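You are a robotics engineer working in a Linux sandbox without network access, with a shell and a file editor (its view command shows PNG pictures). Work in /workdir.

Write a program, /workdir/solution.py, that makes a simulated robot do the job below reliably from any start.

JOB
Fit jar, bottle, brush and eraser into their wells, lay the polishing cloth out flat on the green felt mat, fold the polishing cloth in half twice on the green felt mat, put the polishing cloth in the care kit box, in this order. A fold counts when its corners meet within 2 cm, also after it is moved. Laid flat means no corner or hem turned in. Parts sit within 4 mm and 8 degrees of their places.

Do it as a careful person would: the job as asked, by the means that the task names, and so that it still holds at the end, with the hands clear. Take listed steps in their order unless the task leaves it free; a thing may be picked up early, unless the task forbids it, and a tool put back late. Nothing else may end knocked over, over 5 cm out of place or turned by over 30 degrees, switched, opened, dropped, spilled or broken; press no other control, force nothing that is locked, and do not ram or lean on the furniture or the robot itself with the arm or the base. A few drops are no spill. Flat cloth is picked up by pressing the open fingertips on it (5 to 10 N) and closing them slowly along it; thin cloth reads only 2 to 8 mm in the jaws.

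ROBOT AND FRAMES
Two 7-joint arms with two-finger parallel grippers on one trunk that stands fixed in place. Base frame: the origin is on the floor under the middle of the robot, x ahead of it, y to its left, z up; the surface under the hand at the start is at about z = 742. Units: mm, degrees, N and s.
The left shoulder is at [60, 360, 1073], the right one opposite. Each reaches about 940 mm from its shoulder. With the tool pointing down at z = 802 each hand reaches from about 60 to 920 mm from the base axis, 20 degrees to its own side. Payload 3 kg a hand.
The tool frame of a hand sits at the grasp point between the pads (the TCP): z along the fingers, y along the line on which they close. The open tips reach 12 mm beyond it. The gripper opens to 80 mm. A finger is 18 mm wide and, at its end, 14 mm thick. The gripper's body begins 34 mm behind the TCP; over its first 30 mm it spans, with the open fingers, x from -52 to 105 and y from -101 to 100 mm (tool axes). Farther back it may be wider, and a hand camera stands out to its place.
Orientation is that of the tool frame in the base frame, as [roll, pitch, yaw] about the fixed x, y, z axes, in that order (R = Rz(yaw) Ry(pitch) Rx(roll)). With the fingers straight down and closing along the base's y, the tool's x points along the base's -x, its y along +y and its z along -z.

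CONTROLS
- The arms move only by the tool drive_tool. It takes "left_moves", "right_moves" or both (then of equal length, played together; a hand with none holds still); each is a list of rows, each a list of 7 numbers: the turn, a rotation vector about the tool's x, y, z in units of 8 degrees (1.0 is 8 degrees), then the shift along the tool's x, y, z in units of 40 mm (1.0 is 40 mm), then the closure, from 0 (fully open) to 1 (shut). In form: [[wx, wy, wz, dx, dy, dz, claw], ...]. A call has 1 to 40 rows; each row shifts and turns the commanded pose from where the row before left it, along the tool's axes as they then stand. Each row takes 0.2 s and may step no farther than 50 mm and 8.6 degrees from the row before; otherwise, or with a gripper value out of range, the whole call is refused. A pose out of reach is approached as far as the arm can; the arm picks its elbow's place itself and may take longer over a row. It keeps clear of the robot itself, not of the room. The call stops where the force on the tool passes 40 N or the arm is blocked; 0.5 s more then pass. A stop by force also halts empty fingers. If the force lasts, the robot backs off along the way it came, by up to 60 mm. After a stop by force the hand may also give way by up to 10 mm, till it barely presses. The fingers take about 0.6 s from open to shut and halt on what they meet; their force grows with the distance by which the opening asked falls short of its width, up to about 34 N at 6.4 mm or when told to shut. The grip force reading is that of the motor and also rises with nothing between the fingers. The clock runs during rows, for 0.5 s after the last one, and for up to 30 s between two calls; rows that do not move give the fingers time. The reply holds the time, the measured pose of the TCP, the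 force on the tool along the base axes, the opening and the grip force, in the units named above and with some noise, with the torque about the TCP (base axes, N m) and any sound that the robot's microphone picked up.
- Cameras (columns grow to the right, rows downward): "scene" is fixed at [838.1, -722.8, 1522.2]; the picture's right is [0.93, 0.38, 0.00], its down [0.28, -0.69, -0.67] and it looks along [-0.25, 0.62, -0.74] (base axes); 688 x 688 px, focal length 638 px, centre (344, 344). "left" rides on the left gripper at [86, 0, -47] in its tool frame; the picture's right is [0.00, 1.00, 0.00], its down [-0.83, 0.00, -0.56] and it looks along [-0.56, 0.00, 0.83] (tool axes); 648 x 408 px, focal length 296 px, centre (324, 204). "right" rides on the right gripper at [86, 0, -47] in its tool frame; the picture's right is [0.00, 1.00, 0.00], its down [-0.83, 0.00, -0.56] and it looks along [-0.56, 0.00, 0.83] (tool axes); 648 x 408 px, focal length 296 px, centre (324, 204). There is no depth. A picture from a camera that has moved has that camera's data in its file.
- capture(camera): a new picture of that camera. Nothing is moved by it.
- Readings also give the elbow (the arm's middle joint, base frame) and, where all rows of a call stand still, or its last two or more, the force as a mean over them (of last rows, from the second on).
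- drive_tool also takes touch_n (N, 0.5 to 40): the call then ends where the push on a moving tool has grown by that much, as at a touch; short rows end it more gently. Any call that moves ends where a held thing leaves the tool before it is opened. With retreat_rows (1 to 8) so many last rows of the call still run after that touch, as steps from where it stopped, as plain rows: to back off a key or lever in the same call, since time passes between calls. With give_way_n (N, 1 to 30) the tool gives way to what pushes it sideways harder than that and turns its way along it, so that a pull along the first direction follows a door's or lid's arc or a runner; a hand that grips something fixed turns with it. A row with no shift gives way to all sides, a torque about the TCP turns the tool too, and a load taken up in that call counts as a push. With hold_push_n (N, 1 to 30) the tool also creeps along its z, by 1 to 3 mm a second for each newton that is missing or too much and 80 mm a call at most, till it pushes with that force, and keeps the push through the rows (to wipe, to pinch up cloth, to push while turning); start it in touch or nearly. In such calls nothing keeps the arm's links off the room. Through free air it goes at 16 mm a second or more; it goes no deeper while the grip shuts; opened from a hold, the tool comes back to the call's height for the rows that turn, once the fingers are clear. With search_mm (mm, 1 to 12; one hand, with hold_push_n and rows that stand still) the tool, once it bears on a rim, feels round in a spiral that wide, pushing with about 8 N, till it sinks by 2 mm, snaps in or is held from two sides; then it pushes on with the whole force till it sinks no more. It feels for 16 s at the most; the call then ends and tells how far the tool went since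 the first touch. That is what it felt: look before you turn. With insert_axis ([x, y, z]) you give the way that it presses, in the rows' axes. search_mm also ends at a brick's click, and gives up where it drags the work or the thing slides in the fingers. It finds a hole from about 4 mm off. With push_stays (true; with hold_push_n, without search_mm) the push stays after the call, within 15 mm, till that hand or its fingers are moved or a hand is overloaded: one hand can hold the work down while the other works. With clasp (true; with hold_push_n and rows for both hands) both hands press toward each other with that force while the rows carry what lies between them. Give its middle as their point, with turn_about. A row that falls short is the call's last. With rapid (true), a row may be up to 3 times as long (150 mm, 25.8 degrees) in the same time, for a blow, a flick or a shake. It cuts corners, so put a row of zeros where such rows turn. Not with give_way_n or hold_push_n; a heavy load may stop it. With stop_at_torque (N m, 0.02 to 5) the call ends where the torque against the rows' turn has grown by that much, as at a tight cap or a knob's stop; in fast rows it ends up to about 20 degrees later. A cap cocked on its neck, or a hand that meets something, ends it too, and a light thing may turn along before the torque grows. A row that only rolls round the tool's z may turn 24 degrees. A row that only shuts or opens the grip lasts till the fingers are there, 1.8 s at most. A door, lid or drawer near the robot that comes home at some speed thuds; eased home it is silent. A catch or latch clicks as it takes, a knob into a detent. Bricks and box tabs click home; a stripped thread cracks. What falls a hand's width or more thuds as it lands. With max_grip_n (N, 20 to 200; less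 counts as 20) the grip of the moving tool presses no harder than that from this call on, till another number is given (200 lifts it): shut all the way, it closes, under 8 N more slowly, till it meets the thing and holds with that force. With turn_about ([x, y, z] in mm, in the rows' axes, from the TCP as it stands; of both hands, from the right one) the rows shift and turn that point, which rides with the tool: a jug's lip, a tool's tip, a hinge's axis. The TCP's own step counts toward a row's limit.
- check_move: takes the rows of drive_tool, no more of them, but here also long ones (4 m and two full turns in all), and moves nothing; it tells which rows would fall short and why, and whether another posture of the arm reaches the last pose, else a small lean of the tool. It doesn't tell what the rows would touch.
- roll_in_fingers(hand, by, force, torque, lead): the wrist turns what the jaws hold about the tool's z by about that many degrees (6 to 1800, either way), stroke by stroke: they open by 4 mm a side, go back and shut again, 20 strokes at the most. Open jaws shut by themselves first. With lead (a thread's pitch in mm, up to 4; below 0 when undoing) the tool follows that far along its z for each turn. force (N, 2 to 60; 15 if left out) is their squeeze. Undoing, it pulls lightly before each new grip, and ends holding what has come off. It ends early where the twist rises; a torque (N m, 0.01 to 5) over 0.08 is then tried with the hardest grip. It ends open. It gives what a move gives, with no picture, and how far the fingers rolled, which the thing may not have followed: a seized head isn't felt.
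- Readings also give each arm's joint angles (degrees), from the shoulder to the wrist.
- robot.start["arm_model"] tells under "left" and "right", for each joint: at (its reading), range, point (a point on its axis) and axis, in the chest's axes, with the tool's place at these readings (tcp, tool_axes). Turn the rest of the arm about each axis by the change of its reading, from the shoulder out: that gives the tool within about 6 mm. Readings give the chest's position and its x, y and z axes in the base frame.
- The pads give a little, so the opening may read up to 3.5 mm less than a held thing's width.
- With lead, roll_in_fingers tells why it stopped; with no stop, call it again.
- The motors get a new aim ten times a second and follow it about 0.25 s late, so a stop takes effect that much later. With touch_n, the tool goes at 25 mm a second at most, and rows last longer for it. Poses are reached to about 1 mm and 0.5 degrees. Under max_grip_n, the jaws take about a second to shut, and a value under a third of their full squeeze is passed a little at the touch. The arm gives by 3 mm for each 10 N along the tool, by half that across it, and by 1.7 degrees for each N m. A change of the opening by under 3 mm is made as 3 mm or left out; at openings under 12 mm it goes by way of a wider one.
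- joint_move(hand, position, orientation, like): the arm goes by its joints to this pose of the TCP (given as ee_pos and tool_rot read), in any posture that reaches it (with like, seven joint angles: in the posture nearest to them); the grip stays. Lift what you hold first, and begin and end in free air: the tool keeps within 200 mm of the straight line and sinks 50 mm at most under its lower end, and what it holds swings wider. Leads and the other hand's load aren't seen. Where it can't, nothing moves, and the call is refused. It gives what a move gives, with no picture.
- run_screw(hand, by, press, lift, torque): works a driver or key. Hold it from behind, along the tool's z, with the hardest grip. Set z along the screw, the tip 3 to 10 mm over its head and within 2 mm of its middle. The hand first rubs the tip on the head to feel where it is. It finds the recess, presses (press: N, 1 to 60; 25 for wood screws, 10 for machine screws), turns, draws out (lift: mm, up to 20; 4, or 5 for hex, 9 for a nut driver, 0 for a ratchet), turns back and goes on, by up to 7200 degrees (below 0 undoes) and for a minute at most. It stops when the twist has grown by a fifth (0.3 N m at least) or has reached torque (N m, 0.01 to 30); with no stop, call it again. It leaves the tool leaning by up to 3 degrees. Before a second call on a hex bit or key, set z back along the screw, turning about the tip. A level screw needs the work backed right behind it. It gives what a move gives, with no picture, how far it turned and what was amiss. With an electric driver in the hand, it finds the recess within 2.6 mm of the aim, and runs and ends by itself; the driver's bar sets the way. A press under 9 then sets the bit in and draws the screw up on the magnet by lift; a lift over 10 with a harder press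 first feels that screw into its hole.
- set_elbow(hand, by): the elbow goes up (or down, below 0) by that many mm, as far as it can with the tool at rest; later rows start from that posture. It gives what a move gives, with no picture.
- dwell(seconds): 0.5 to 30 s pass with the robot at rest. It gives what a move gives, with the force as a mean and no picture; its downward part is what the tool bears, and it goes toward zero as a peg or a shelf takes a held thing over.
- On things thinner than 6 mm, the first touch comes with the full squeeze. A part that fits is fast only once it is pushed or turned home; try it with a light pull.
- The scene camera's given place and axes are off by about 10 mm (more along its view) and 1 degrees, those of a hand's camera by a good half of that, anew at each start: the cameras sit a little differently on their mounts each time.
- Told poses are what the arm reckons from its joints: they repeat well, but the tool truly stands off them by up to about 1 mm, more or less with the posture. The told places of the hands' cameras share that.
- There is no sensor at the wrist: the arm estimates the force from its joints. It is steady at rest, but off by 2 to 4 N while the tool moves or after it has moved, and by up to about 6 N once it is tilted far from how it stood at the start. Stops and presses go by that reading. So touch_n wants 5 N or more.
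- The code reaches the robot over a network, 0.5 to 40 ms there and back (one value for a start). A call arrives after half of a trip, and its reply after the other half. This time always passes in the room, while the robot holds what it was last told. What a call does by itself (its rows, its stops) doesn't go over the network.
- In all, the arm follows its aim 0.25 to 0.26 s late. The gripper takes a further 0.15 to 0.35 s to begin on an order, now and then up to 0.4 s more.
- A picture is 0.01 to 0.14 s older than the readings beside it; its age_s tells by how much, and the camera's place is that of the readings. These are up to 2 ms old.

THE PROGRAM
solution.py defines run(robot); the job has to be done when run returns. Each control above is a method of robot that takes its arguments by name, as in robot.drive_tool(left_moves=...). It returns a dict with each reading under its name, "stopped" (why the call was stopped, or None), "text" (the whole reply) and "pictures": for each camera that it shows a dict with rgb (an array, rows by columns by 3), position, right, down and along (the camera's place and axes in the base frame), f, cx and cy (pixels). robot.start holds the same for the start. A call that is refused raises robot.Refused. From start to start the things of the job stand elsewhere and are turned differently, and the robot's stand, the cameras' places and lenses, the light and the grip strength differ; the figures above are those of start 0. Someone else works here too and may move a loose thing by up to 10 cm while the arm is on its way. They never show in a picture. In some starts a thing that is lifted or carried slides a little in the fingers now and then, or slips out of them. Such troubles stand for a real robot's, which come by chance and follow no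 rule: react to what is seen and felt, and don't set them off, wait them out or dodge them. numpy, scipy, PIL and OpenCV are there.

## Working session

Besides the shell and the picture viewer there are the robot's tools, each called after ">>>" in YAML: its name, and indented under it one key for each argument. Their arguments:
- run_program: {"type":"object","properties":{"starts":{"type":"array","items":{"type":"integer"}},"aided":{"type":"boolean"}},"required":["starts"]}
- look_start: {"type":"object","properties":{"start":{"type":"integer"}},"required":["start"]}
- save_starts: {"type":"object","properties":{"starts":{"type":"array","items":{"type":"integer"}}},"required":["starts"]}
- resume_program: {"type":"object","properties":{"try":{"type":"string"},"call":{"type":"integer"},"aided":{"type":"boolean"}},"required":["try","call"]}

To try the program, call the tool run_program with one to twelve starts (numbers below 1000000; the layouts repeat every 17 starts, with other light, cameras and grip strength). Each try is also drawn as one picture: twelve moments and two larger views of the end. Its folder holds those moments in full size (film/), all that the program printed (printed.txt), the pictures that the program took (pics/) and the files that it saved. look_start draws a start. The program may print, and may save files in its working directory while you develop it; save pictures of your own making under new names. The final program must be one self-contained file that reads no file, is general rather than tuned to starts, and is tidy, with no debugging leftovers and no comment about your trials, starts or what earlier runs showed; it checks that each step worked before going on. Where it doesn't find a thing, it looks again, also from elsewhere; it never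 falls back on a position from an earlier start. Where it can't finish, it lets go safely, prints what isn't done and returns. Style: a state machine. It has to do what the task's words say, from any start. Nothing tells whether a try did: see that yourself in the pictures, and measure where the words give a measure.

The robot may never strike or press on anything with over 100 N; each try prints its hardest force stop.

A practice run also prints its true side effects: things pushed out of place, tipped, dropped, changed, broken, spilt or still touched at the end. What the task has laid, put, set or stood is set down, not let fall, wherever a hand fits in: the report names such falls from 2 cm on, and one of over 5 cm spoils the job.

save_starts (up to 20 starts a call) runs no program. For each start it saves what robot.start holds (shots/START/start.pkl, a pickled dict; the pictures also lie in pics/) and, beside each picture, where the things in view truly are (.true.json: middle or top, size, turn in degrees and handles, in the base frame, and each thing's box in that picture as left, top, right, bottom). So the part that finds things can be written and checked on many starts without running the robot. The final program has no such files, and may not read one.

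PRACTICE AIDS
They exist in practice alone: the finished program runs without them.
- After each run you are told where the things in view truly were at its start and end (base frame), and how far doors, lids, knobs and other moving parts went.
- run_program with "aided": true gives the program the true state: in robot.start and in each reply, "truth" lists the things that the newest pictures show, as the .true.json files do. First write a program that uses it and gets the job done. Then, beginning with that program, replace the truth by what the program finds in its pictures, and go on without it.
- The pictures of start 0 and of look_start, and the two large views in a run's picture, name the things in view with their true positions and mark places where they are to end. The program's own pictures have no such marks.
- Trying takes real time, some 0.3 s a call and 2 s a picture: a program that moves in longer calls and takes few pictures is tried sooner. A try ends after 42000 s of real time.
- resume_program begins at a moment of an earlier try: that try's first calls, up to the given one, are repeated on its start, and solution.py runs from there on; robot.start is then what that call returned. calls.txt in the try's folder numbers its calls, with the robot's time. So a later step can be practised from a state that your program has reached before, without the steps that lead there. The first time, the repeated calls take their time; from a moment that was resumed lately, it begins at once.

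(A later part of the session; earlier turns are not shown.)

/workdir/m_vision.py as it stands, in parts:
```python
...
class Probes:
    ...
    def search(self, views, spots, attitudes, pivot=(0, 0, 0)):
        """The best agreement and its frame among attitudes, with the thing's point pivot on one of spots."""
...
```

```bash
cd /workdir && cat x8.py x10.py
```

```text
import os
START=int((os.getcwd().split('start')[-1].split('/')[0] or 0) if 'start' in os.getcwd() else 0)
STOW=START%2; GAP=(57,75)[START//2%2]; INSET=(12,20)[START//4%2]; FORCE=18
ClothWork.strip_home=property(lambda self: self.home)
def fold_twice(self):
    arms=self.arms; cloth=self.cloth
    print('VARIANT',START,'stow',STOW,'gap',GAP,'inset',INSET)
    near,_,_,far=cloth.corners(cloth.yaw)
    yaw=bearing(far-near); middle=(near+far)/2; inward=-heading(yaw)
    poses=facing_hands([middle+i*heading(yaw+RIGHT) for i in (INSET,INSET+97)],yaw,20,-FORCE/32)
    if not self.bring_both(poses,GAP): return self.place_strip
    self.work_fingers(self.bear_down(poses,FORCE),GATHERED_GAP)
    for _ in range(3):
        if not arms.move({h:[raised(touching(p),2)] for h,p in poses.items()},step=4): break
    self.shut_on_cloth(poses); self.show('Dlift','left','right')
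    if not (2.95<arms.opening('left')<10 and 1.2<arms.opening('right')<10):
        arms.set_gap(dict.fromkeys(poses,GATHERED_GAP))
        self.work_fingers(self.bear_down(poses,FORCE),GAP)
        arms.move({h:[raised(arms.aim[h],45)] for h in HANDS},step=15,rest=0)
        arms.move({h:[p] for h,p in drawn_apart(poses).items()},rest=0)
        return self.place_strip
    less=(GAP-57)/2
    self.carry_cloth(poses,inward,((0,800,0),(0,860-less,0),(-45,898-less,4),(-95,906-less,10)),step=22,rest=2)
    self.show('hang','left')
    self.carry_cloth(poses,inward,((-85,885-less,12),(-25,877-less,24),(35,855-less,38),(85,832-less/2,47),(135-less,811,50)),step=15,rest=0)
    self.show('over','left')
    self.release_cloth(poses,40*inward)
    self.show('after','left')
    cloth.centre=cloth.centre+70*inward
    return self.square_test
ClothStates.fold_twice=fold_twice
def squeeze(self,cloth,direction,floor,gaps,tag):
    arms=self.arms; out=heading(direction); side=heading(direction+90)
    tip=(cloth.rim@out).max(); band=cloth.rim[np.abs(cloth.rim@out-tip+20)<1.5]@side
    spot=out*(tip-11)+side*(band.max()+band.min())/2; wide=min(80,np.ptp(band)+14)
    options=[(min(reach_margin(h,p),40)+10*(flip==0),h,p) for h in HANDS for flip in (0,-180,180) for p in [vec(*spot,floor+TIP_LENGTH,wrap(direction)+flip,0,0)]]
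    _,h,pose=max(options,key=lambda o:o[0])
    room=hand_clearance(raised(pose,4),wide,self.obstacles()[:5]+self.obstacles()[6:])
    note('squeeze',h,pose,'width',np.ptp(band),'room',room)
    if room<1: return
    self.bring(h,at_height(pose,850),wide); self.show(tag+'0',h)
    arms.go(h,raised(pose,30),step=30,rest=0)
    arms.go(h,raised(pose,5),step=12,rest=0)
    low=raised(pose,-1.2)
    arms.go(h,low,step=3)
    for g in gaps:
        self.work_fingers({h:low},g); self.look(h)
        arms.set_gap({h:wide},rows=2); self.show(tag+str(g),h)
    arms.go(h,raised(pose,60),step=25,rest=0)
def square_test(self):
    cloth=self.see_cloth(MAT_Z+4)
    if not cloth.folded(2): raise GiveUp('the second fold is not neat')
    squeeze(self,cloth,cloth.yaw+45,MAT_Z,(40,30,20),'Q')
    return self.place_packet
ClothStates.square_test=square_test
def place_packet(self):
    cloth=self.see_cloth(MAT_Z+6)
    self.steps_done=3
    return self.take_side if STOW else self.take_packet
ClothStates.place_packet=place_packet
def take_side(self):
    arms=self.arms; cloth=self.cloth; h='right'; gap=57
    crease,facing=cloth.edge(cloth.yaw+RIGHT); yaw=facing-RIGHT; inward=heading(yaw+LEFT)
    pose=vec(*crease+inward*(46-gap/2),MAT_Z+45,yaw,0,3)
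    self.bring(h,at_height(pose,TRAVEL_Z),gap)
    if not self.cloth_stayed(h,10): return self.place_packet
    arms.go(h,pose,step=30,rest=0)
    self.work_fingers(self.bear_down({h:pose},9),18,inward/2)
    shut=raised(touching(pose),2)+vec(*inward*(gap-14)/2,0,0,0,0)
    arms.go(h,shut,step=4)
    for _ in range(3):
        if not arms.set_gap({h:0},max_grip_n=200): break
    self.show('Slift',h)
    start=arms.aim[h]; yaw=self.box.yaw
    at=lambda y,z,roll: vec(*self.tray((0,y,0))[:2],z,yaw,0,roll)
    arms.go(h,start+vec(0,-12,15,0,0,5),at(135,800,15),at(100,806,20),step=16,rest=0); self.show('Swall',h)
    arms.go(h,at(-10,806,20),step=16,rest=0); self.show('Sin',h)
    arms.go(h,at(-40,785,20),at(-50,777,20),step=10); self.show('Sdown',h)
    arms.set_gap({h:30})
    arms.go(h,arms.aim[h]+vec(0,-14,40,0,0,0),at(-30,860,0),step=15)
    return self.check_packet
ClothStates.take_side=take_side
DRAW_PATH=((-115,180),(-110,103),(-70,33),(-5,-10),(58,-55))
def check_packet(self):
    view=self.look_at(self.tray((-20,0,0)),1000); self.show('boxed','right')
    cloth=Silhouette([self.unscreened(view)],self.mat.origin,TRAY_FLOOR+4)
    if not STOW: squeeze(self,cloth,cloth.yaw+135,TRAY_FLOOR,(40,30,20),'R')
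    self.look_at(self.tray((-20,0,0)),1000)
    self.steps_done=4
ClothStates.check_packet=check_packet

import os
START=int((os.getcwd().split('start')[-1].split('/')[0] or 0) if 'start' in os.getcwd() else 0)
ORDER=[124,125,127,213,216,212,220,109,111,112,117,119]
N=ORDER.index(START) if START in ORDER else START
SLIDE=N%2; FORCE=20
ClothWork.strip_home=property(lambda self: self.home+(0,30*SLIDE))
def tell(self,tag):
    self.show(tag,'left'); a=self.arms; t=SPY.known.get('polishing cloth')
    if t:
        C=np.array(t[0]); SPY.say('   %%',tag,'B %d T %d top %s'%(302-np.linalg.norm(C[0]-C[1]),305-np.linalg.norm(C[2]-C[3]),t[-1]),'o',[a.opening(h) for h in HANDS],'g',[round(a.reading[h+'_grip_force']) for h in HANDS],'f',[round(a.force(h)[2]) for h in HANDS],'T-B',(C[3]-C[0])[:2],(C[2]-C[1])[:2])
def fold_twice(self):
    arms=self.arms; cloth=self.cloth; trial=getattr(self,'trial',0); way='ABD'[(N//2+trial)%3]
    near,_,_,far=cloth.corners(cloth.yaw)
    yaw=bearing(far-near); middle=(near+far)/2; inward=-heading(yaw)
    poses=facing_hands([middle+i*heading(yaw+RIGHT) for i in (12,109)],yaw,20,-FORCE/32)
    if not self.bring_both(poses,57): return self.place_strip
    self.trial=trial+1
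    print('VARIANT',START,'slide',SLIDE,way); tell(self,'start'+way)
    goal=12 if way=='B' else 22
    drift=heading(yaw+RIGHT)*SLIDE*35/(57-goal)
    self.work_fingers(self.bear_down(poses,FORCE),goal,drift)
    poses={h:p+vec(*drift*(57-goal),0,0,0,0) for h,p in poses.items()}
    tell(self,'gather')
    for _ in range(3):
        if not arms.move({h:[raised(touching(p),{'A':1.5,'B':1.5,'D':-1.5}[way])] for h,p in poses.items()},step=4): break
    if way=='A':
        for _ in range(3):
            if not arms.set_gap(dict.fromkeys(HANDS,5.5),max_grip_n=200): break
        tell(self,'loose')
        self.carry_cloth(poses,inward,((0,775,0),),step=10); tell(self,'loose15')
    self.shut_on_cloth(poses,200 if way=='D' else 20); tell(self,'shut')
    self.carry_cloth(poses,inward,((0,810,0),),step=15,rest=2); tell(self,'lift')
    if trial<2:
        arms.move({h:[raised(touching(p),3)] for h,p in poses.items()},step=15,rest=0)
        arms.set_gap(dict.fromkeys(poses,GATHERED_GAP))
        pressed=self.bear_down(poses,12)
        gaps=np.linspace(22,72,11)[1:]
        arms.play({h:[raised(p,0.3*(k%2)) for k in range(10)] for h,p in pressed.items()},dict.fromkeys(HANDS,gaps),max_grip_n=200)
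        arms.move({h:[raised(arms.aim[h],45)] for h in HANDS},step=15,rest=0)
        tell(self,'undone')
        arms.move({h:[p] for h,p in drawn_apart(poses).items()},rest=0)
        return self.place_strip
    self.carry_cloth(poses,inward,((0,860,0),(-45,898,4),(-95,906,10)),step=22,rest=2)
    tell(self,'hang')
    self.carry_cloth(poses,inward,((-85,885,12),(-25,877,24),(35,855,38),(85,832,47),(135,811,50)),step=15,rest=0)
    self.release_cloth(poses,40*inward)
    self.show('after','left','scene')
    self.steps_done=3
ClothStates.fold_twice=fold_twice
```

```bash
cd /workdir && cat m_plan.py && cat fs.py g2.py pk.py dry.py
```

```text
# ---------------------------------------------------------------------------
# Room for the hand
# ---------------------------------------------------------------------------


def lattice(xs, ys, zs):
    return np.stack(np.meshgrid(xs, ys, zs), -1).reshape(-1, 3).astype(float)


HAND_BODY = np.vstack([lattice((-22, 0, 22), np.linspace(-101, 101, 17), (-34, -55, -80)),
                       lattice((-52, -37), np.linspace(-20, 20, 4), (-34, -70)),
                       lattice(np.linspace(40, 105, 6), np.linspace(-22, 22, 5), (-34,)),
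                       lattice((-50, 0, 50), (-50, 0, 50), (-110, -160, -210))])


def finger_points(gap):
    half = np.vstack([lattice((-9, 0, 9), (gap / 2, gap / 2 + 14), (TIP_LENGTH, 0)),
                      lattice((-11, 11), (gap / 2 + 20,), (-14,)), lattice((-13, 13), (gap / 2 + 32,), (-30,))])
    return np.vstack([half, half * (1, -1, 1)])


@dataclass
class Obstacle:
    """An upright prism with a rounded rectangle for its footprint."""
    place: Frame
    half: tuple
    radius: float
    top: float

    @staticmethod
    def of_part(part, place):
        if part.round and place.tilt < UPRIGHT:
            return Obstacle(place, (0, 0), part.size[0] / 2, place.origin[2] + part.size[2])
        halves = place.axes * part.size / 2
        longest = halves[:, np.argmax(np.linalg.norm(halves[:2], axis=0))]
        middle = Frame.upright(*place(part.middle), bearing(longest))
        extent = np.abs(middle.axes.T @ halves).sum(axis=1)
        return Obstacle(middle, extent[:2], 0, middle.origin[2] + extent[2])

    def beside(self, points):
        local = np.abs(self.place.inverse()(points)[..., :2]) - self.half
        return np.linalg.norm(np.maximum(local, 0), axis=-1) - self.radius

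    def distance(self, points):
        return np.maximum(self.beside(points), points[..., 2] - self.top)


def box_obstacles(box):
    length, width = BOX_SIZE
    walls = [((side * length / 2, 0), (0, width / 2)) for side in (-1, 1)]
    walls += [((0, side * width / 2), (length / 2, 0)) for side in (-1, 1)]
    return [Obstacle(box @ Frame.upright(*middle, 0, 0), half, 3, BOX_TOP) for middle, half in walls] + [
        Obstacle(box @ Frame.upright(101, 0, 0, 0), (40, width / 2), 0, INSERT_TOP),
        Obstacle(box, (length / 2, width / 2), 0, TRAY_FLOOR)]


def clearance(points, obstacles):
    return min(obstacle.distance(points).min() for obstacle in obstacles)


def hand_clearance(pose, gap, obstacles):
    points = Frame.of_tool(pose)(np.vstack([HAND_BODY, finger_points(gap)]))
    return min(clearance(points, obstacles), points[:, 2].min() - MAT_Z)


def open_gap(part, grip):
    return min(FULL_OPENING, part.span(grip) + 22)


def corners(part):
    length, width, height = part.size
    return lattice((-length / 2, length / 2), (-width / 2, width / 2), (0, height))


def standing_grips(part, place):
    """Ways to hold a standing part: each the part's place and the tool's frame on it."""
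    for turn, shift, pitch in product(range(0, 360, 15 if part.round else 180), part.grip_shifts, part.pitches):
        grip = Frame.of_tool(vec(shift, 0, part.grip_height, part.grip_turn, pitch, 0))
        yield place @ Frame.upright(0, 0, 0, turn), grip


def fallen_grips(part, place, goal):
    """Holds across a level width of a fallen part, with the fingers slanting down both where it lies and at goal."""
    for spin, turn in product((0, 180), (0,) if part.round else (0, 90)):
        side = place @ Frame.upright(0, 0, 0, spin)
        if abs((side.axes @ turned(turn))[2, 1]) > 0.5:
            continue
        for shift, drop, pitch in product((-8, 0, 8), (2, 10, 22) + (40, 55) * (part is BOTTLE), range(-175, 180, 10)):
            grip = Frame.of_tool(vec(*heading(turn) * shift, part.size[2] - drop, turn, pitch, 0))
            at_goal = min((goal.axes @ turned(other_spin) @ grip.axes)[2, 2] for other_spin in (0, 180))
            if (side @ grip).axes[2, 2] < -0.6 and at_goal < -0.4 and grip.inverse()(corners(part))[:, 2].min() > -31:
                yield side, grip


def laid_down(part, place):
    """The part on its side over an upright place, with its top toward the robot."""
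    return Frame(place.origin + (part.size[2] / 2, 0, 0), turned(wrap(place.yaw, 90), 90) @ turned(90 * (not part.round)))


def reachable_pose(hand, tool):
    """The tool frame as a pose whose yaw lies in the middle of the hand's range."""
    return tool.as_pose(bearing(tool.origin - SHOULDERS[hand]) + sum(YAW_RANGE[hand]) / 2)


def ease(hand, pose, gap, obstacles, room):
    """How comfortable a pose is; below zero where it can't be taken."""
    return min(reach_margin(hand, pose) / 30, (hand_clearance(pose, gap, obstacles) - room) / (2 * room), 1.0)


def best_release(hand, part, grip, goal, obstacles, from_yaw, may_lean=False):
    """The easiest pose that stands a part, held by grip, on goal; it may lean where it rights itself."""
    lean = 0.5 * math.degrees(math.atan2(min(part.size[:2]), part.size[2]))
    choices = []
    for turn, tilt in product(range(0, 360, 15 if part.round else 180), (0, lean, -lean) if may_lean else (0,)):
        place = (goal @ Frame.upright(0, 0, 0, turn)).nudged(vec(0, 0, 0, *tilt * grip.axes[:, 1]))
        place.origin[2] += goal.origin[2] - place(corners(part))[:, 2].min()
        pose = reachable_pose(hand, place @ grip)
        comfort = ease(hand, pose, part.span(grip) + 6, obstacles, 1.5)
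        choices.append((comfort - abs(pose[3] - from_yaw) / 2000 - abs(tilt) / 100, pose))
    return max(choices, key=lambda choice: choice[0])


def best_transfer(hand, part, place, goal, obstacles):
    """The grasp pose and the grip that make both taking and setting down easiest, or None."""
    fallen = place.tilt > UPRIGHT
    choices = []
    for side, grip in fallen_grips(part, place, goal) if fallen else standing_grips(part, place):
        grasp = reachable_pose(hand, side @ grip)
        taking = ease(hand, grasp, open_gap(part, grip), obstacles, 1.5 if fallen else 4.0)
        if taking > 0:
            outward = bearing(grasp[:2] - SHOULDERS[hand][:2])
            shallow = np.linalg.norm(grip.origin - part.middle) / 40 * fallen
            awkward = abs(grasp[4]) / 200 + max(0.0, -grasp[4]) / 60 + abs(grasp[3] - outward) / 2000
            choices.append((taking - shallow - awkward, grasp, side, grip))
    best = None
    for taking, grasp, side, grip in sorted(choices, key=lambda choice: -choice[0])[:40]:
        setting, _ = best_release(hand, part, grip, goal, obstacles, grasp[3], fallen)
        if setting > -0.1 and (best is None or taking + setting > best[0]):
            best = (taking + setting, grasp, side, grip)
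    return best and best[1:]


STEEP = (-20, -10, 0, 10, 20)
SLANTING = (15, 5, -5, -20)


def look_pose(hand, target, height, yaw, pitches=STEEP):
    """A pose at that height from which the hand's camera sees target above the fingers."""
    for pitch in pitches:
        axes = tool_axes(vec(0, 0, 0, yaw, pitch, 0))
        lens, ray = axes @ (86, 0, -47), axes @ (-0.44, 0, 0.9)
        position = vec(*target, MAT_Z) - ray * (MAT_Z - height - lens[2]) / ray[2] - lens
        pose = vec(*position, yaw, pitch, 0)
        if reach_margin(hand, pose) > 8:
            break
    return pose


def low_route(hand, start, end, cargo, obstacles, headroom=15.0):
    """Poses from over start to over end that keep a load (points in the tool frame) as low as things allow."""
    body = np.vstack([HAND_BODY, finger_points(50), cargo])
    middle = (start + end) / 2
    best = None
    for detour in [(0, 0), *product((-180, -120, -60), (-120, 0, 120))]:
        via = middle + vec(*detour, 0, 0, 0, 0)
        legs = [np.linspace(a, b, 2 + int(np.linalg.norm((b - a) * (1, 1, 0, 4, 4, 4)) / 22))[:-1]
                for a, b in ((start, via), (via, end))]
        poses = np.vstack([*legs, end])
        margins = [reach_margin(hand, pose) for pose in poses]
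        if best and min(margins) < min(0, margins[0], margins[-1]) - 3:
            continue
        points = np.array([Frame.of_tool(pose)(body) for pose in poses])
        lifts = MAT_Z - points[..., 2].min(axis=1)
        for obstacle in obstacles:
            lifts = np.maximum(lifts, np.where(obstacle.beside(points) < 20, obstacle.top - points[..., 2], -np.inf).max(axis=1))
        apart = np.abs(np.subtract.outer(*[np.arange(len(poses))] * 2))
        poses[:, 2] = (poses[:, 2] + lifts + headroom - 22 * np.maximum(apart - 1, 0)).max(axis=1)
        cost = np.sum(poses[:, 2] - start[2] + 10)
        if best is None or cost < best[0]:
            best = cost, poses
    return best[1]
# python3 fs.py RUN: corners relative to c0 at each stage of fold 2 and after
import sys,glob,re,numpy as np
skip=sys.argv[2].split(',') if len(sys.argv)>2 else []
for d in sorted(glob.glob('/workdir/runs/'+sys.argv[1]+'*'),key=lambda d:int(d.split('start')[-1])):
    print(d.split('start')[-1],*[l[l.find('VARIANT')+11:] for l in open(d+'/printed.txt').read().split('\n') if 'VARIANT' in l]); st=''; on=False; cur=None; last=None
    def out(tag,extra=''):
        C=cur; M=max(np.linalg.norm(a-b) for a in C for b in C)
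        if tag not in skip: print('   %-7s c0 %d,%d |'%(tag,*C[0][:2]),' '.join('%d,%d,%d'%(*(p-C[0])[:2],p[2]-742) for p in C[1:]),'M%d'%M if M<200 else '',extra)
    for l in open(d+'/trace.txt'):
        if l.startswith('=='):
            if on and st in('take_packet','check_packet'): out(st[:5])
            st=l.split()[1]
            if st=='fold_twice': on=True; out('strip')
        m=re.match(r'\s+truth polishing cloth (\[\[.*\]\])(.*)',l)
        if m: cur=np.array(eval(m[1]))
        if on and l.startswith('   @ '): out(l.split()[1],l[l.find(' o '):].strip().split('] ')[0] if 'lift' in l else '')
        if on and l.startswith('#') and re.search('out of reach|passed its|blocked',l): print('      !',st,l[l.rfind('(row'):][:70] if 'reach' in l else l[20:130])
import glob,re,numpy as np,sys
for d in sorted(sum([glob.glob('/workdir/runs/'+r+'*') for r in sys.argv[1:]],[])):
    st='';cur=None;base=None;o=None
    v=[l[l.find('VARIANT')+11:] for l in open(d+'/printed.txt').read().split('\n') if 'VARIANT' in l][:1]
    out=[]
    for l in open(d+'/trace.txt'):
        if l.startswith('=='):
            st=l.split()[1]
            if st=='fold_twice': base=cur
        m=re.match(r'\s+truth polishing cloth (\[\[.*\]\])(.*)',l)
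        if m: cur=np.array(eval(m[1])); top=m[2].split()[-1]
        if st=='fold_twice' and "'max_grip_n': 20}" in l: o=re.findall(r' o([\d.]+)',l)
        if st=='fold_twice' and l.startswith('   @ '):
            t=l.split()[1]
            if t in('shut','Dlift') and o:
                out.append('  o %s B %d T %d top %s'%('/'.join(o),302-np.linalg.norm(cur[0]-cur[1]),305-np.linalg.norm(cur[2]-cur[3]),top)); o=None
        if out and l.startswith('   @ ') and l.split()[1] in('tapy','after'):
            out[-1]+=' -> '+' '.join('%d,%d'%tuple((p-cur[0])[:2]) for p in cur[1:])+' M%d top %s'%(max(np.linalg.norm(a-b) for a in cur for b in cur),top)
    print(d[-12:],*v); print('\n'.join(out))
import pickle,cv2,sys,glob,numpy as np
from vw import grid,crop
def read(d):
    d=sorted(glob.glob('/workdir/runs/'+('*' if d=='-' else d+'*')))[-1] if not d.startswith('/') else d
    L=[]; f=open(d+'/log.pks','rb')
    while True:
        try: t,c,r=pickle.load(f)
        except EOFError: return L
        r['pictures'][c]['rgb']=cv2.imdecode(r['pictures'][c]['rgb'],-1); L.append((t,c,r))
if __name__=='__main__':
    L=read(sys.argv[1]); cols=int(sys.argv[2]); sc=float(sys.argv[3]); sel=sys.argv[4:]
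    idx=[]
    for s in sel:
        if ':' in s: idx+=list(range(len(L)))[slice(*[int(x) if x else None for x in s.split(':')])]
        elif s.lstrip('-').isdigit(): idx.append(int(s)%len(L))
        else: idx+=[i for i,l in enumerate(L) if s in l[:2]]
    idx=idx or range(len(L))
    grid([crop(L[i][2]['pictures'][L[i][1]])[:,:,::-1] for i in idx],cols,'v/a.jpg',sc,[f'{i} {L[i][0]}' for i in idx])
"""python3 dry.py RUN state [state...]: runs states of solution.py on a kinematic stand-in, with the cloth as the snapshot had it"""
import sys,glob,os,numpy as np,types
from scipy.spatial.transform import Rotation as R
os.makedirs('/tmp/dry_start9',exist_ok=True); os.chdir('/tmp/dry_start9')
G={'__name__':'solution'}; m=types.ModuleType('solution'); sys.modules['solution']=m; G=m.__dict__
exec(compile(open('/workdir/solution.py').read(),'solution.py','exec'),G)
class Fake:
    class Refused(Exception): pass
    def __init__(s): s.n=0
    def drive_tool(s,**k):
        r=dict(s.start); s.n+=1; out=[]
        for h in('left','right'):
            rows=k.get(h+'_moves')
            if not rows: continue
            p=np.array(r[h+'_ee_pos']); A=R.from_euler('xyz',r[h+'_tool_rot'],degrees=True).as_matrix(); worst=999; low=999
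            for row in rows:
                assert np.linalg.norm(row[:3])*8<=8.6 and np.linalg.norm(row[3:6])*40<=50,row
                p=p+A@row[3:6]*40; A=A@R.from_rotvec(np.array(row[:3])*8,degrees=True).as_matrix()
                pose=G['pose_from'](p,A,s.job.arms.aim[h][3]); worst=min(worst,G['reach_margin'](h,pose))
                low=min(low,G['clearance'](G['Frame'].of_tool(pose)(G['HAND_BODY']),s.job.obstacles()),G['Frame'].of_tool(pose)(G['HAND_BODY'])[:,2].min()-742)
            r[h+'_ee_pos']=p.tolist(); r[h+'_tool_rot']=R.from_matrix(A).as_euler('xyz',degrees=True).tolist(); r[h+'_opening']=max(4.4,80*(1-rows[-1][6]))
            out.append('%s %s o%.0f reach %.0f body %.0f'%(h[0],pose.round().astype(int).tolist(),r[h+'_opening'],worst,low))
        r['stopped']=None; r['text']=''; s.start=r; print(s.n,len(rows or k['left_moves']),*out); return r
f=Fake(); G['SPY']=types.SimpleNamespace(tag='',say=print,known={})
def snap(name): return G['unpick'](open(sorted(glob.glob('/workdir/runs/%s*/snap_*_%s.pkl'%(sys.argv[1],name)))[-1],'rb'),f)[1]
for a in sys.argv[2:]:
    state,src,mv=(a+'::').split(':')[:3]; d=snap(src or state); f.start=d['arms'].reading; P=f.start.setdefault('pictures',{}); P.setdefault('scene',{'f':638.3})
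    if mv:
        t,x,y=map(float,mv.split(',')); c=d['cloth']; M=G['turned'](t)[:2,:2]
        c.rim=(c.rim-c.centre)@M.T+(x,y); c.points=(c.points-c.centre)@M.T+(x,y); c.centre=np.array([x,y])
    job=G['Job'].__new__(G['Job']); job.__dict__.update(d); f.job=job
    job.see_cloth=lambda *a: job.cloth; job.cloth_stayed=lambda *a: True; job.show=lambda *a: print('   ',a); job.look=lambda h: None
    print('==',state,job.cloth.centre,job.cloth.yaw)
    try: print('->',getattr(job,state)())
    except G['GiveUp'] as e: print('GiveUp',e)
```

```bash
cd /workdir && ls runs | tail -30; ls runs/097_start209 | head -80; python3 g2.py 097 2>&1 | tail -40
```

```text
096_start203
096_start204
096_start205
096_start206
096_start207
096_start208
097_start209
097_start210
097_start211
097_start212
097_start213
097_start214
097_start215
097_start216
097_start217
097_start218
097_start219
097_start220
098_start109
098_start111
098_start112
098_start117
098_start119
098_start124
098_start125
098_start127
098_start212
098_start213
098_start216
098_start220
calls.txt
film
film.png
log.pks
pics
printed.txt
snap_0.0_001_survey.pkl
snap_103.8_017_insert_part.pkl
snap_107.5_018_insert_part.pkl
snap_114.7_019_insert_part.pkl
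snap_118.5_020_let_go.pkl
snap_121.8_021_choose_part.pkl
snap_121.8_022_take_part.pkl
snap_133.1_023_carry_part.pkl
snap_141.2_024_insert_part.pkl
snap_147.6_025_let_go.pkl
snap_150.6_026_choose_part.pkl
snap_150.6_027_study_cloth.pkl
snap_157.0_028_smooth_cloth.pkl
snap_169.2_029_study_cloth.pkl
snap_17.4_002_choose_part.pkl
snap_17.4_003_take_part.pkl
snap_180.3_030_smooth_cloth.pkl
snap_195.0_031_study_cloth.pkl
snap_202.2_032_centre_cloth.pkl
snap_212.5_033_study_cloth.pkl
snap_216.5_034_fold_once.pkl
snap_241.4_035_place_strip.pkl
snap_259.5_036_place_strip.pkl
snap_263.6_037_fold_twice.pkl
snap_294.5_038_square_test.pkl
snap_331.1_039_place_packet.pkl
snap_339.2_040_take_side.pkl
snap_360.5_041_check_packet.pkl
snap_40.0_004_carry_part.pkl
snap_44.4_005_insert_part.pkl
snap_48.7_006_let_go.pkl
snap_51.8_007_choose_part.pkl
snap_51.8_008_take_part.pkl
snap_60.5_009_carry_part.pkl
snap_64.1_010_insert_part.pkl
snap_71.2_011_let_go.pkl
snap_74.1_012_choose_part.pkl
snap_74.1_013_take_part.pkl
snap_83.2_014_carry_part.pkl
snap_88.3_015_insert_part.pkl
snap_97.5_016_insert_part.pkl
solution.py
trace.txt
  o 4.5/3.2 B 272 T 300 top 775.0 -> -24,14 -7,7 -1,1 M27 top 770.0
097_start211  stow 1 gap 75 inset 12
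  o 14.0/11.8 B 46 T 52 top 776.0
  o 14.2/4.2 B 43 T 51 top 777.0
  o 4.0/7.0 B 51 T 70 top 788.0 -> 4,-4 -19,17 -24,8 M31 top 770.0
097_start212  stow 0 gap 57 inset 20
  o 3.5/2.2 B 37 T 55 top 769.0 -> 7,-1 -17,22 -21,5 M33 top 791.0
097_start213  stow 1 gap 57 inset 20
  o 2.4/2.0 B 12 T 41 top 771.0
  o 2.4/2.0 B 26 T 40 top 763.0
  o 2.4/2.0 B 29 T 38 top 765.0
  o 2.4/2.0 B 41 T 41 top 766.0
  o 4.8/4.4 B 44 T 44 top 771.0 -> 10,10 8,19 -5,-6 M28 top 775.0
097_start214  stow 0 gap 75 inset 20
  o 14.9/13.9 B 46 T 53 top 773.0
  o 14.6/13.3 B 46 T 57 top 773.0
  o 14.4/4.3 B 38 T 49 top 770.0
097_start215  stow 1 gap 75 inset 20
  o 14.9/3.3 B 39 T 45 top 771.0
  o 14.2/13.5 B 45 T 55 top 773.0
097_start216  stow 0 gap 57 inset 12
  o 2.6/3.4 B 35 T 41 top 768.0
  o 2.6/3.1 B 35 T 37 top 768.0
  o 2.6/2.9 B 36 T 41 top 769.0
  o 3.1/3.1 B 36 T 39 top 771.0 -> 9,-6 -13,21 -22,21 M41 top 783.0
097_start217  stow 1 gap 57 inset 12
  o 3.5/3.0 B 40 T 42 top 774.0 -> 2,0 -9,12 -4,-1 M16 top 785.0
097_start218  stow 0 gap 75 inset 12
  o 14.5/11.0 B 52 T 56 top 774.0
  o 14.8/11.9 B 49 T 56 top 773.0
  o 14.8/13.6 B 50 T 56 top 772.0
  o 14.5/4.3 B 53 T 56 top 774.0
  o 14.8/4.3 B 53 T 55 top 774.0
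  o 15.4/4.1 B 43 T 52 top 780.0
097_start219  stow 1 gap 75 inset 12
  o 14.5/11.2 B 46 T 55 top 774.0
  o 14.2/13.3 B 47 T 57 top 773.0
  o 4.3/6.3 B 58 T 78 top 781.0 -> 24,16 2,37 -10,0 M38 top 796.0
097_start220  stow 0 gap 57 inset 20
  o 5.4/2.2 B 42 T 43 top 766.0 -> 2,-4 -1,7 -19,6 M24 top 791.0
```

```bash
cd /workdir && for d in runs/098_*; do echo $d; grep -h "%%" $d/trace.txt | grep -E "start|hang" | cut -c1-150; grep "@ after" $d/trace.txt | cut -c1-160; done
```

```text
runs/098_start109
   %% startA B 0 T 0 top 762.0 o [56.1, 56.3] g [0, 0] f [-1, 0] T-B [-7  5] [-5  3]
runs/098_start111
   %% startB B -1 T -1 top 762.0 o [57.0, 57.0] g [0, 0] f [0, 0] T-B [-8  4] [-5  3]
   %% startD B 45 T 40 top 767.0 o [57.0, 57.0] g [0, 0] f [0, -2] T-B [-3  3] [5 1]
runs/098_start112
   %% startB B -1 T 0 top 762.0 o [56.6, 56.0] g [0, 0] f [3, 1] T-B [-6  6] [-5  3]
runs/098_start117
   %% startD B -2 T 0 top 762.0 o [57.0, 57.0] g [0, 0] f [-2, 0] T-B [-6  8] [-5  3]
   %% startA B 28 T 46 top 763.0 o [57.0, 57.5] g [0, 0] f [-2, 0] T-B [6 8] [-9  5]
   %% startB B 42 T 40 top 766.0 o [57.0, 57.0] g [0, 0] f [-1, 0] T-B [-11  -5] [-6  4]
   %% hang B 267 T 256 top 914.0 o [3.0, 4.5] g [3, 6] f [-1, -1] T-B [ 2 37] [-4  8]
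   @ after [[654, 48, 743], [693, 42, 744], [668, 68, 743], [617, 90, 744]] 776.0 o [24.0] [658, 136, 890]
runs/098_start119
   %% startD B 0 T 0 top 762.0 o [56.0, 55.8] g [0, 0] f [0, 1] T-B [-7  3] [-5  3]
runs/098_start124
   %% startA B -1 T 0 top 762.0 o [57.0, 57.0] g [0, 0] f [1, -1] T-B [-7  3] [-6  3]
   %% startB B 60 T 57 top 767.0 o [57.0, 57.0] g [0, 0] f [1, 0] T-B [15  2] [21  1]
runs/098_start125
   %% startA B -2 T 0 top 762.0 o [56.5, 57.0] g [0, 0] f [-1, -2] T-B [-4  5] [-4  2]
   %% startB B 2 T -3 top 761.0 o [56.5, 56.8] g [0, 0] f [-1, 0] T-B [-8 -3] [1 0]
   %% startD B 31 T 17 top 765.0 o [57.0, 57.0] g [0, 0] f [-1, 0] T-B [-4 -2] [13 -4]
   %% hang B 279 T 277 top 912.0 o [5.0, 11.0] g [23, 22] f [-1, 0] T-B [-14  -2] [  6 -12]
   @ after [[690, 66, 744], [671, 71, 748], [677, 66, 749], [661, 73, 743]] 762.0 o [23.8] [668, 103, 889]
runs/098_start127
runs/098_start212
   %% startD B -1 T 0 top 762.0 o [57.0, 57.0] g [0, 0] f [-2, 0] T-B [-6  5] [-4  3]
   %% startA B 55 T 32 top 764.0 o [57.0, 56.6] g [0, 0] f [-1, 1] T-B [-19  -6] [7 4]
runs/098_start213
   %% startB B 0 T 0 top 762.0 o [56.8, 56.8] g [0, 0] f [-1, 2] T-B [-6  6] [-3  2]
runs/098_start216
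   %% startD B -1 T 0 top 762.0 o [56.9, 57.2] g [0, 0] f [-1, 0] T-B [-6  5] [-4  2]
   %% startA B 45 T 40 top 762.0 o [56.7, 56.7] g [0, 0] f [-1, -1] T-B [-9 -2] [-1  3]
runs/098_start220
   %% startA B 0 T 0 top 762.0 o [57.0, 56.7] g [0, 0] f [2, -1] T-B [-7  4] [-4  1]
   %% startB B 46 T 2 top 768.0 o [57.0, 56.7] g [0, 0] f [0, -2] T-B [-24  -5] [23 -7]
   %% startD B 75 T 23 top 770.0 o [57.0, 57.0] g [0, 0] f [1, -1] T-B [-39 -19] [16  1]
   %% hang B 271 T 254 top 918.0 o [2.7, 3.0] g [36, 36] f [-1, 0] T-B [-20  16] [25 32]
   @ after [[663, 40, 744], [677, 7, 745], [649, 44, 746], [636, 59, 743]] 775.0 o [23.5] [663, 113, 890]
```

```bash
cd /workdir && python3 fs.py 097 Dlift,hang,over,Q0,R0,Swall,Sin,Sdown,Slift 2>&1 | cut -c1-110 | head -120
```

```text
209  stow 1 gap 57 inset 12
   strip   c0 520,97 | 303,-4,2 299,-1,3 -6,7,4  
   after   c0 655,92 | 5,-5,6 -8,11,5 -4,6,1 M20 
   Q40     c0 655,92 | 4,-5,6 -6,9,5 -4,5,1 M17 
   Q30     c0 658,94 | 1,-7,6 -8,7,5 -7,1,1 M16 
   Q20     c0 659,95 | -1,-7,6 -8,6,3 -7,-1,1 M15 
   boxed   c0 651,-177 | 9,-16,9 7,-18,10 -7,-2,5 M21 
210  stow 0 gap 75 inset 12  stow 0 gap 75 inset 12  stow 0 gap 75 inset 12  stow 0 gap 75 inset 12
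   strip   c0 519,68 | 304,-6,3 300,-3,3 -6,5,2  
   strip   c0 520,59 | 306,6,2 296,14,3 -7,-2,2  
   strip   c0 833,57 | -2,6,1 -309,20,3 -306,22,1  
   strip   c0 834,49 | -10,14,1 -312,28,3 -307,27,1  
   after   c0 668,49 | -24,14,4 -7,7,1 -1,1,1 M27 
   Q40     c0 666,52 | -20,10,5 -3,4,1 -3,2,3 M22 
   Q30     c0 667,53 | -18,6,5 -5,2,1 -4,1,2 M19 
   Q20     c0 667,52 | -14,5,5 -6,3,1 -4,1,2 M14 
   take_   c0 667,52 | -14,5,5 -6,3,1 -4,1,2 M14 
   boxed   c0 575,-286 | -6,-15,9 -12,-2,5 -1,-3,7 M16 
211  stow 1 gap 75 inset 12  stow 1 gap 75 inset 12  stow 1 gap 75 inset 12
   strip   c0 520,68 | 302,-7,2 299,-5,3 -6,7,3  
   strip   c0 520,67 | 298,1,2 291,7,3 -13,-4,1  
   strip   c0 515,60 | 303,7,3 293,17,3 -11,-11,1  
   after   c0 651,49 | 4,-4,4 -19,17,2 -24,8,1 M31 
   Q40     c0 650,51 | 1,-4,4 -18,14,2 -23,4,1 M26 
   Q30     c0 652,54 | -1,-7,3 -17,9,4 -25,-1,1 M25 
   Q20     c0 651,53 | 0,-6,4 -12,8,5 -24,-1,1 M24 
   boxed   c0 654,-276 | 12,-21,5 15,-18,6 -28,5,5 M48 
212  stow 0 gap 57 inset 20
   strip   c0 572,95 | 303,-3,2 299,0,3 -7,4,2  
   after   c0 709,98 | 7,-1,3 -17,22,1 -21,5,1 M33 
   Q40     c0 708,100 | 6,-2,2 -16,20,1 -20,3,1 M31 
   Q30     c0 709,102 | 4,-2,2 -16,19,1 -20,1,1 M29 
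   Q20     c0 711,102 | 2,-1,2 -17,19,1 -22,0,1 M27 
   take_   c0 711,102 | 2,-1,2 -17,19,1 -22,0,1 M27 
   boxed   c0 633,-198 | 0,-1,7 -24,-21,5 -8,-21,5 M31 
   R40     c0 631,-200 | 0,-1,7 -22,-20,5 -6,-20,5 M29 
   R30     c0 630,-201 | 0,-1,7 -21,-19,5 -5,-19,5 M28 
   R20     c0 630,-201 | 0,-1,7 -20,-17,5 -5,-19,5 M26 
213  stow 1 gap 57 inset 20  stow 1 gap 57 inset 20  stow 1 gap 57 inset 20  stow 1 gap 57 inset 20  stow 1 ga
   strip   c0 521,71 | 303,-6,2 297,-3,3 -8,3,2  
   strip   c0 522,70 | 304,-5,2 287,4,3 1,6,3  
   strip   c0 527,74 | 299,-12,1 301,-12,3 0,5,4  
   strip   c0 518,66 | 295,3,1 302,2,3 2,4,4  
   strip   c0 519,65 | 294,4,1 301,2,3 -1,3,4  
   after   c0 653,46 | 10,10,5 8,19,6 -5,-6,1 M28 
   Q40     c0 653,46 | 10,10,5 8,19,6 -5,-6,1 M28 
   Q30     c0 653,46 | 9,11,4 9,18,10 -5,-5,1 M28 
   Q20     c0 653,46 | 9,11,5 9,18,12 -5,-5,1 M29 
   boxed   c0 676,-361 | 11,6,7 17,8,11 -15,15,5 M33 
214  stow 0 gap 75 inset 20  stow 0 gap 75 inset 20  stow 0 gap 75 inset 20
   strip   c0 519,72 | 302,-6,4 300,-3,5 -5,3,2  
   strip   c0 519,64 | 302,1,4 297,9,4 -7,2,1  
   strip   c0 515,64 | 304,3,4 296,13,4 -8,1,1  
215  stow 1 gap 75 inset 20  stow 1 gap 75 inset 20
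   strip   c0 523,98 | 302,-7,2 297,-4,3 -7,5,2  
   strip   c0 518,92 | 302,5,2 294,11,3 -11,-1,1  
216  stow 0 gap 57 inset 12  stow 0 gap 57 inset 12  stow 0 gap 57 inset 12  stow 0 gap 57 inset 12
   strip   c0 519,70 | 303,-5,2 300,-3,3 -5,7,4  
   strip   c0 525,73 | 297,-8,2 293,-4,3 -11,2,1  
   strip   c0 523,74 | 299,-9,2 296,-4,3 -9,0,2  
   strip   c0 525,75 | 296,-11,2 292,-6,3 -8,0,2  
   after   c0 668,48 | 9,-6,3 -13,21,3 -22,21,1 M41 
   Q40     c0 666,50 | 10,-6,1 -8,18,1 -17,12,1 M32 
   Q30     c0 669,54 | 6,-9,1 -10,14,1 -23,7,1 M33 
   Q20     c0 667,57 | 6,-6,1 -7,14,1 -22,5,1 M30 
   take_   c0 667,57 | 6,-6,1 -7,14,1 -22,5,1 M30 
   boxed   c0 562,-313 | 6,6,7 -15,-15,5 -5,-24,5 M32 
   R40     c0 561,-315 | 5,4,6 -12,-12,5 -2,-22,5 M26 
   R30     c0 561,-316 | 3,5,6 -12,-10,5 -1,-21,5 M26 
   R20     c0 559,-317 | 3,5,5 -11,-8,6 1,-22,5 M27 
217  stow 1 gap 57 inset 12
   strip   c0 570,69 | 302,-4,2 297,-1,3 -10,3,2  
   after   c0 702,65 | 2,0,6 -9,12,5 -4,-1,1 M16 
   Q40     c0 701,65 | 2,0,6 -6,11,6 -3,-1,1 M13 
   Q30     c0 704,70 | -1,-5,5 -9,6,5 -6,-6,1 M13 
   Q20     c0 703,70 | -1,-5,5 -7,6,3 -5,-6,1 M12 
   boxed   c0 688,-221 | 37,-34,5 42,-35,5 -5,-5,5 M55 
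218  stow 0 gap 75 inset 12  stow 0 gap 75 inset 12  stow 0 gap 75 inset 12  stow 0 gap 75 inset 12  stow 0 ga
   strip   c0 524,71 | 301,-6,2 295,-3,3 -11,3,2  
   strip   c0 520,64 | 301,6,2 296,10,3 -9,1,2  
   strip   c0 517,67 | 301,4,2 293,10,3 -9,-2,2  
   strip   c0 515,63 | 301,14,3 295,19,3 -8,-3,3  
   strip   c0 513,55 | 299,26,2 296,32,3 -5,-4,3  
   strip   c0 512,60 | 295,17,1 294,22,3 -9,-10,1  
219  stow 1 gap 75 inset 12  stow 1 gap 75 inset 12  stow 1 gap 75 inset 12
   strip   c0 522,98 | 303,-3,2 298,1,3 -7,7,3  
   strip   c0 523,97 | 299,-1,2 295,3,3 -7,2,2  
   strip   c0 522,97 | 297,0,2 289,7,3 -10,-1,2  
   after   c0 637,76 | 24,16,1 2,37,1 -10,0,1 M38 
   Q40     c0 636,77 | 22,15,1 6,35,1 -9,-1,1 M39 
   Q30     c0 636,77 | 21,15,1 6,35,1 -9,-1,1 M39 
   Q20     c0 636,77 | 19,16,1 7,35,1 -9,-1,1 M39 
   boxed   c0 668,-219 | 21,13,5 12,28,5 -13,4,5 M35 
220  stow 0 gap 57 inset 20
   strip   c0 518,76 | 297,-13,9 300,-7,12 -2,3,3  
   after   c0 660,69 | 2,-4,9 -1,7,10 -19,6,1 M24 
   Q40     c0 660,69 | 2,-3,11 0,6,11 -18,5,1 M23 
   Q30     c0 663,71 | -2,-5,12 -4,3,15 -22,1,1 M23 
   Q20     c0 662,72 | 0,-4,11 -5,2,17 -23,0,1 M25 
   take_   c0 662,72 | 0,-4,11 -5,2,17 -23,0,1 M25 
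   boxed   c0 586,-297 | 10,-4,14 0,-5,16 -10,-24,5 M29 
   R40     c0 586,-297 | 9,-4,14 0,-5,15 -7,-22,5 M25 
   R30     c0 585,-298 | 7,-4,15 -1,-6,17 -5,-22,5 M23 
   R20     c0 585,-299 | 6,-4,16 -1,-6,19 -5,-23,5 M24 
```

```bash
cd /workdir && cat > sk.py <<'EOF'
# python3 sk.py RUN...: T-B offsets of the strip in its own frame (along, outward) after fold 1 and after each slide
import sys,glob,re,numpy as np
for d in sorted(sum([glob.glob('/workdir/runs/'+r+'*') for r in sys.argv[1:]],[])):
    st='';cur=None;out=[];done=False
    for l in open(d+'/trace.txt'):
        if l.startswith('=='):
            st=l.split()[1]
            if st=='fold_twice': break
        m=re.match(r'\s+truth polishing cloth (\[\[.*\]\])(.*)',l)
        if m: cur=np.array(eval(m[1]))[:,:2]; top=m[2].split()[-1]
        if st=='place_strip' and 'cloth share' in l:
            C=cur; cen=np.array(eval(re.search(r'\[\s*([-\d.]+)\s+([-\d.]+)\s*\]',l).expand(r'[\1,\2]')))
            pairs=[(0,3),(1,2)] if np.linalg.norm(C[0]-C[3])<100 else [(0,1),(3,2)]
            a=C[pairs[1][0]]-C[pairs[0][0]]; a=a/np.linalg.norm(a); o=np.array([-a[1],a[0]]); o*=np.sign(o@(C.mean(0)-cen))
            out.append(' '.join('%+.0f,%+.0f'%((C[j]-C[i])@a,(C[j]-C[i])@o) for i,j in pairs)+' top'+top[:3]+' '+str(pairs[0]))
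    print(d[-12:],' | '.join(out))
EOF
python3 sk.py 096 097 098
```

```text
096_start197 -7,+7 -4,+1 top762 (0, 3)
096_start198 -10,+2 -7,+2 top763 (0, 3)
096_start199 -10,+2 -6,+3 top762 (0, 3)
096_start200 -11,+3 -6,+4 top762 (0, 3)
096_start201 -6,+5 -3,+2 top763 (0, 3)
096_start202 -8,+4 -6,+3 top762 (0, 3)
096_start203 -6,+5 -5,+2 top762 (0, 3)
096_start204 -3,+6 -2,+2 top762 (0, 3)
096_start205 -7,+5 -4,+2 top762 (0, 3)
096_start206 -5,+5 -4,+2 top762 (0, 3)
096_start207 -7,+5 -4,+2 top762 (0, 3)
096_start208 -7,+4 -4,+3 top762 (0, 3)
097_start209 -5,+7 -4,+2 top762 (0, 3) | -6,+7 -4,+3 top762 (0, 3)
097_start210 -6,+5 -3,+1 top763 (0, 3) | -6,+5 -4,+3 top763 (0, 3)
097_start211 -6,+7 -4,+1 top762 (0, 3) | -6,+7 -3,+2 top762 (0, 3)
097_start212 -7,+4 -4,+3 top762 (0, 3) | -7,+4 -4,+3 top763 (0, 3)
097_start213 -8,+3 -5,+2 top762 (0, 3) | -8,+3 -6,+3 top762 (0, 3)
097_start214 -4,+2 -1,+2 top762 (0, 3) | -5,+3 -2,+3 top762 (0, 3)
097_start215 -8,+5 -6,+2 top762 (0, 3) | -7,+5 -5,+3 top762 (0, 3)
097_start216 -5,+6 -2,+1 top762 (0, 3) | -5,+7 -3,+2 top762 (0, 3)
097_start217 -11,+3 -5,+3 top762 (0, 3) | -10,+3 -5,+3 top762 (0, 3)
097_start218 -11,+3 -6,+2 top762 (0, 3) | -11,+3 -6,+3 top762 (0, 3)
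097_start219 -7,+7 -5,+2 top762 (0, 3) | -7,+7 -5,+4 top762 (0, 3)
097_start220 -2,+3 +3,+6 top762 (0, 3) | -2,+3 +3,+6 top762 (0, 3)
098_start109 -8,+4 -4,+2 top762 (0, 3) | -7,+5 -5,+3 top762 (0, 3)
098_start111 -8,+4 -5,+2 top762 (0, 3) | -8,+4 -5,+3 top762 (0, 3)
098_start112 -6,+6 -5,+2 top762 (0, 3) | -6,+6 -5,+3 top762 (0, 3)
098_start117 -6,+7 -3,+2 top762 (0, 3) | -6,+8 -5,+3 top762 (0, 3)
098_start119 -7,+3 -5,+2 top762 (0, 3) | -7,+3 -5,+3 top762 (0, 3)
098_start124 -8,+2 -6,+3 top761 (0, 3) | -7,+3 -6,+3 top762 (0, 3)
098_start125 -3,+5 -4,+1 top762 (0, 3) | -4,+5 -4,+2 top762 (0, 3)
098_start127 
098_start212 -7,+5 -5,+3 top762 (0, 3) | -6,+5 -4,+3 top762 (0, 3)
098_start213 -6,+6 -4,+2 top762 (0, 3) | -6,+6 -3,+2 top762 (0, 3)
098_start216 -6,+5 -3,+2 top762 (0, 3) | -6,+5 -4,+2 top762 (0, 3)
098_start220 -7,+4 -3,+0 top762 (0, 3) | -7,+4 -4,+1 top762 (0, 3)
```

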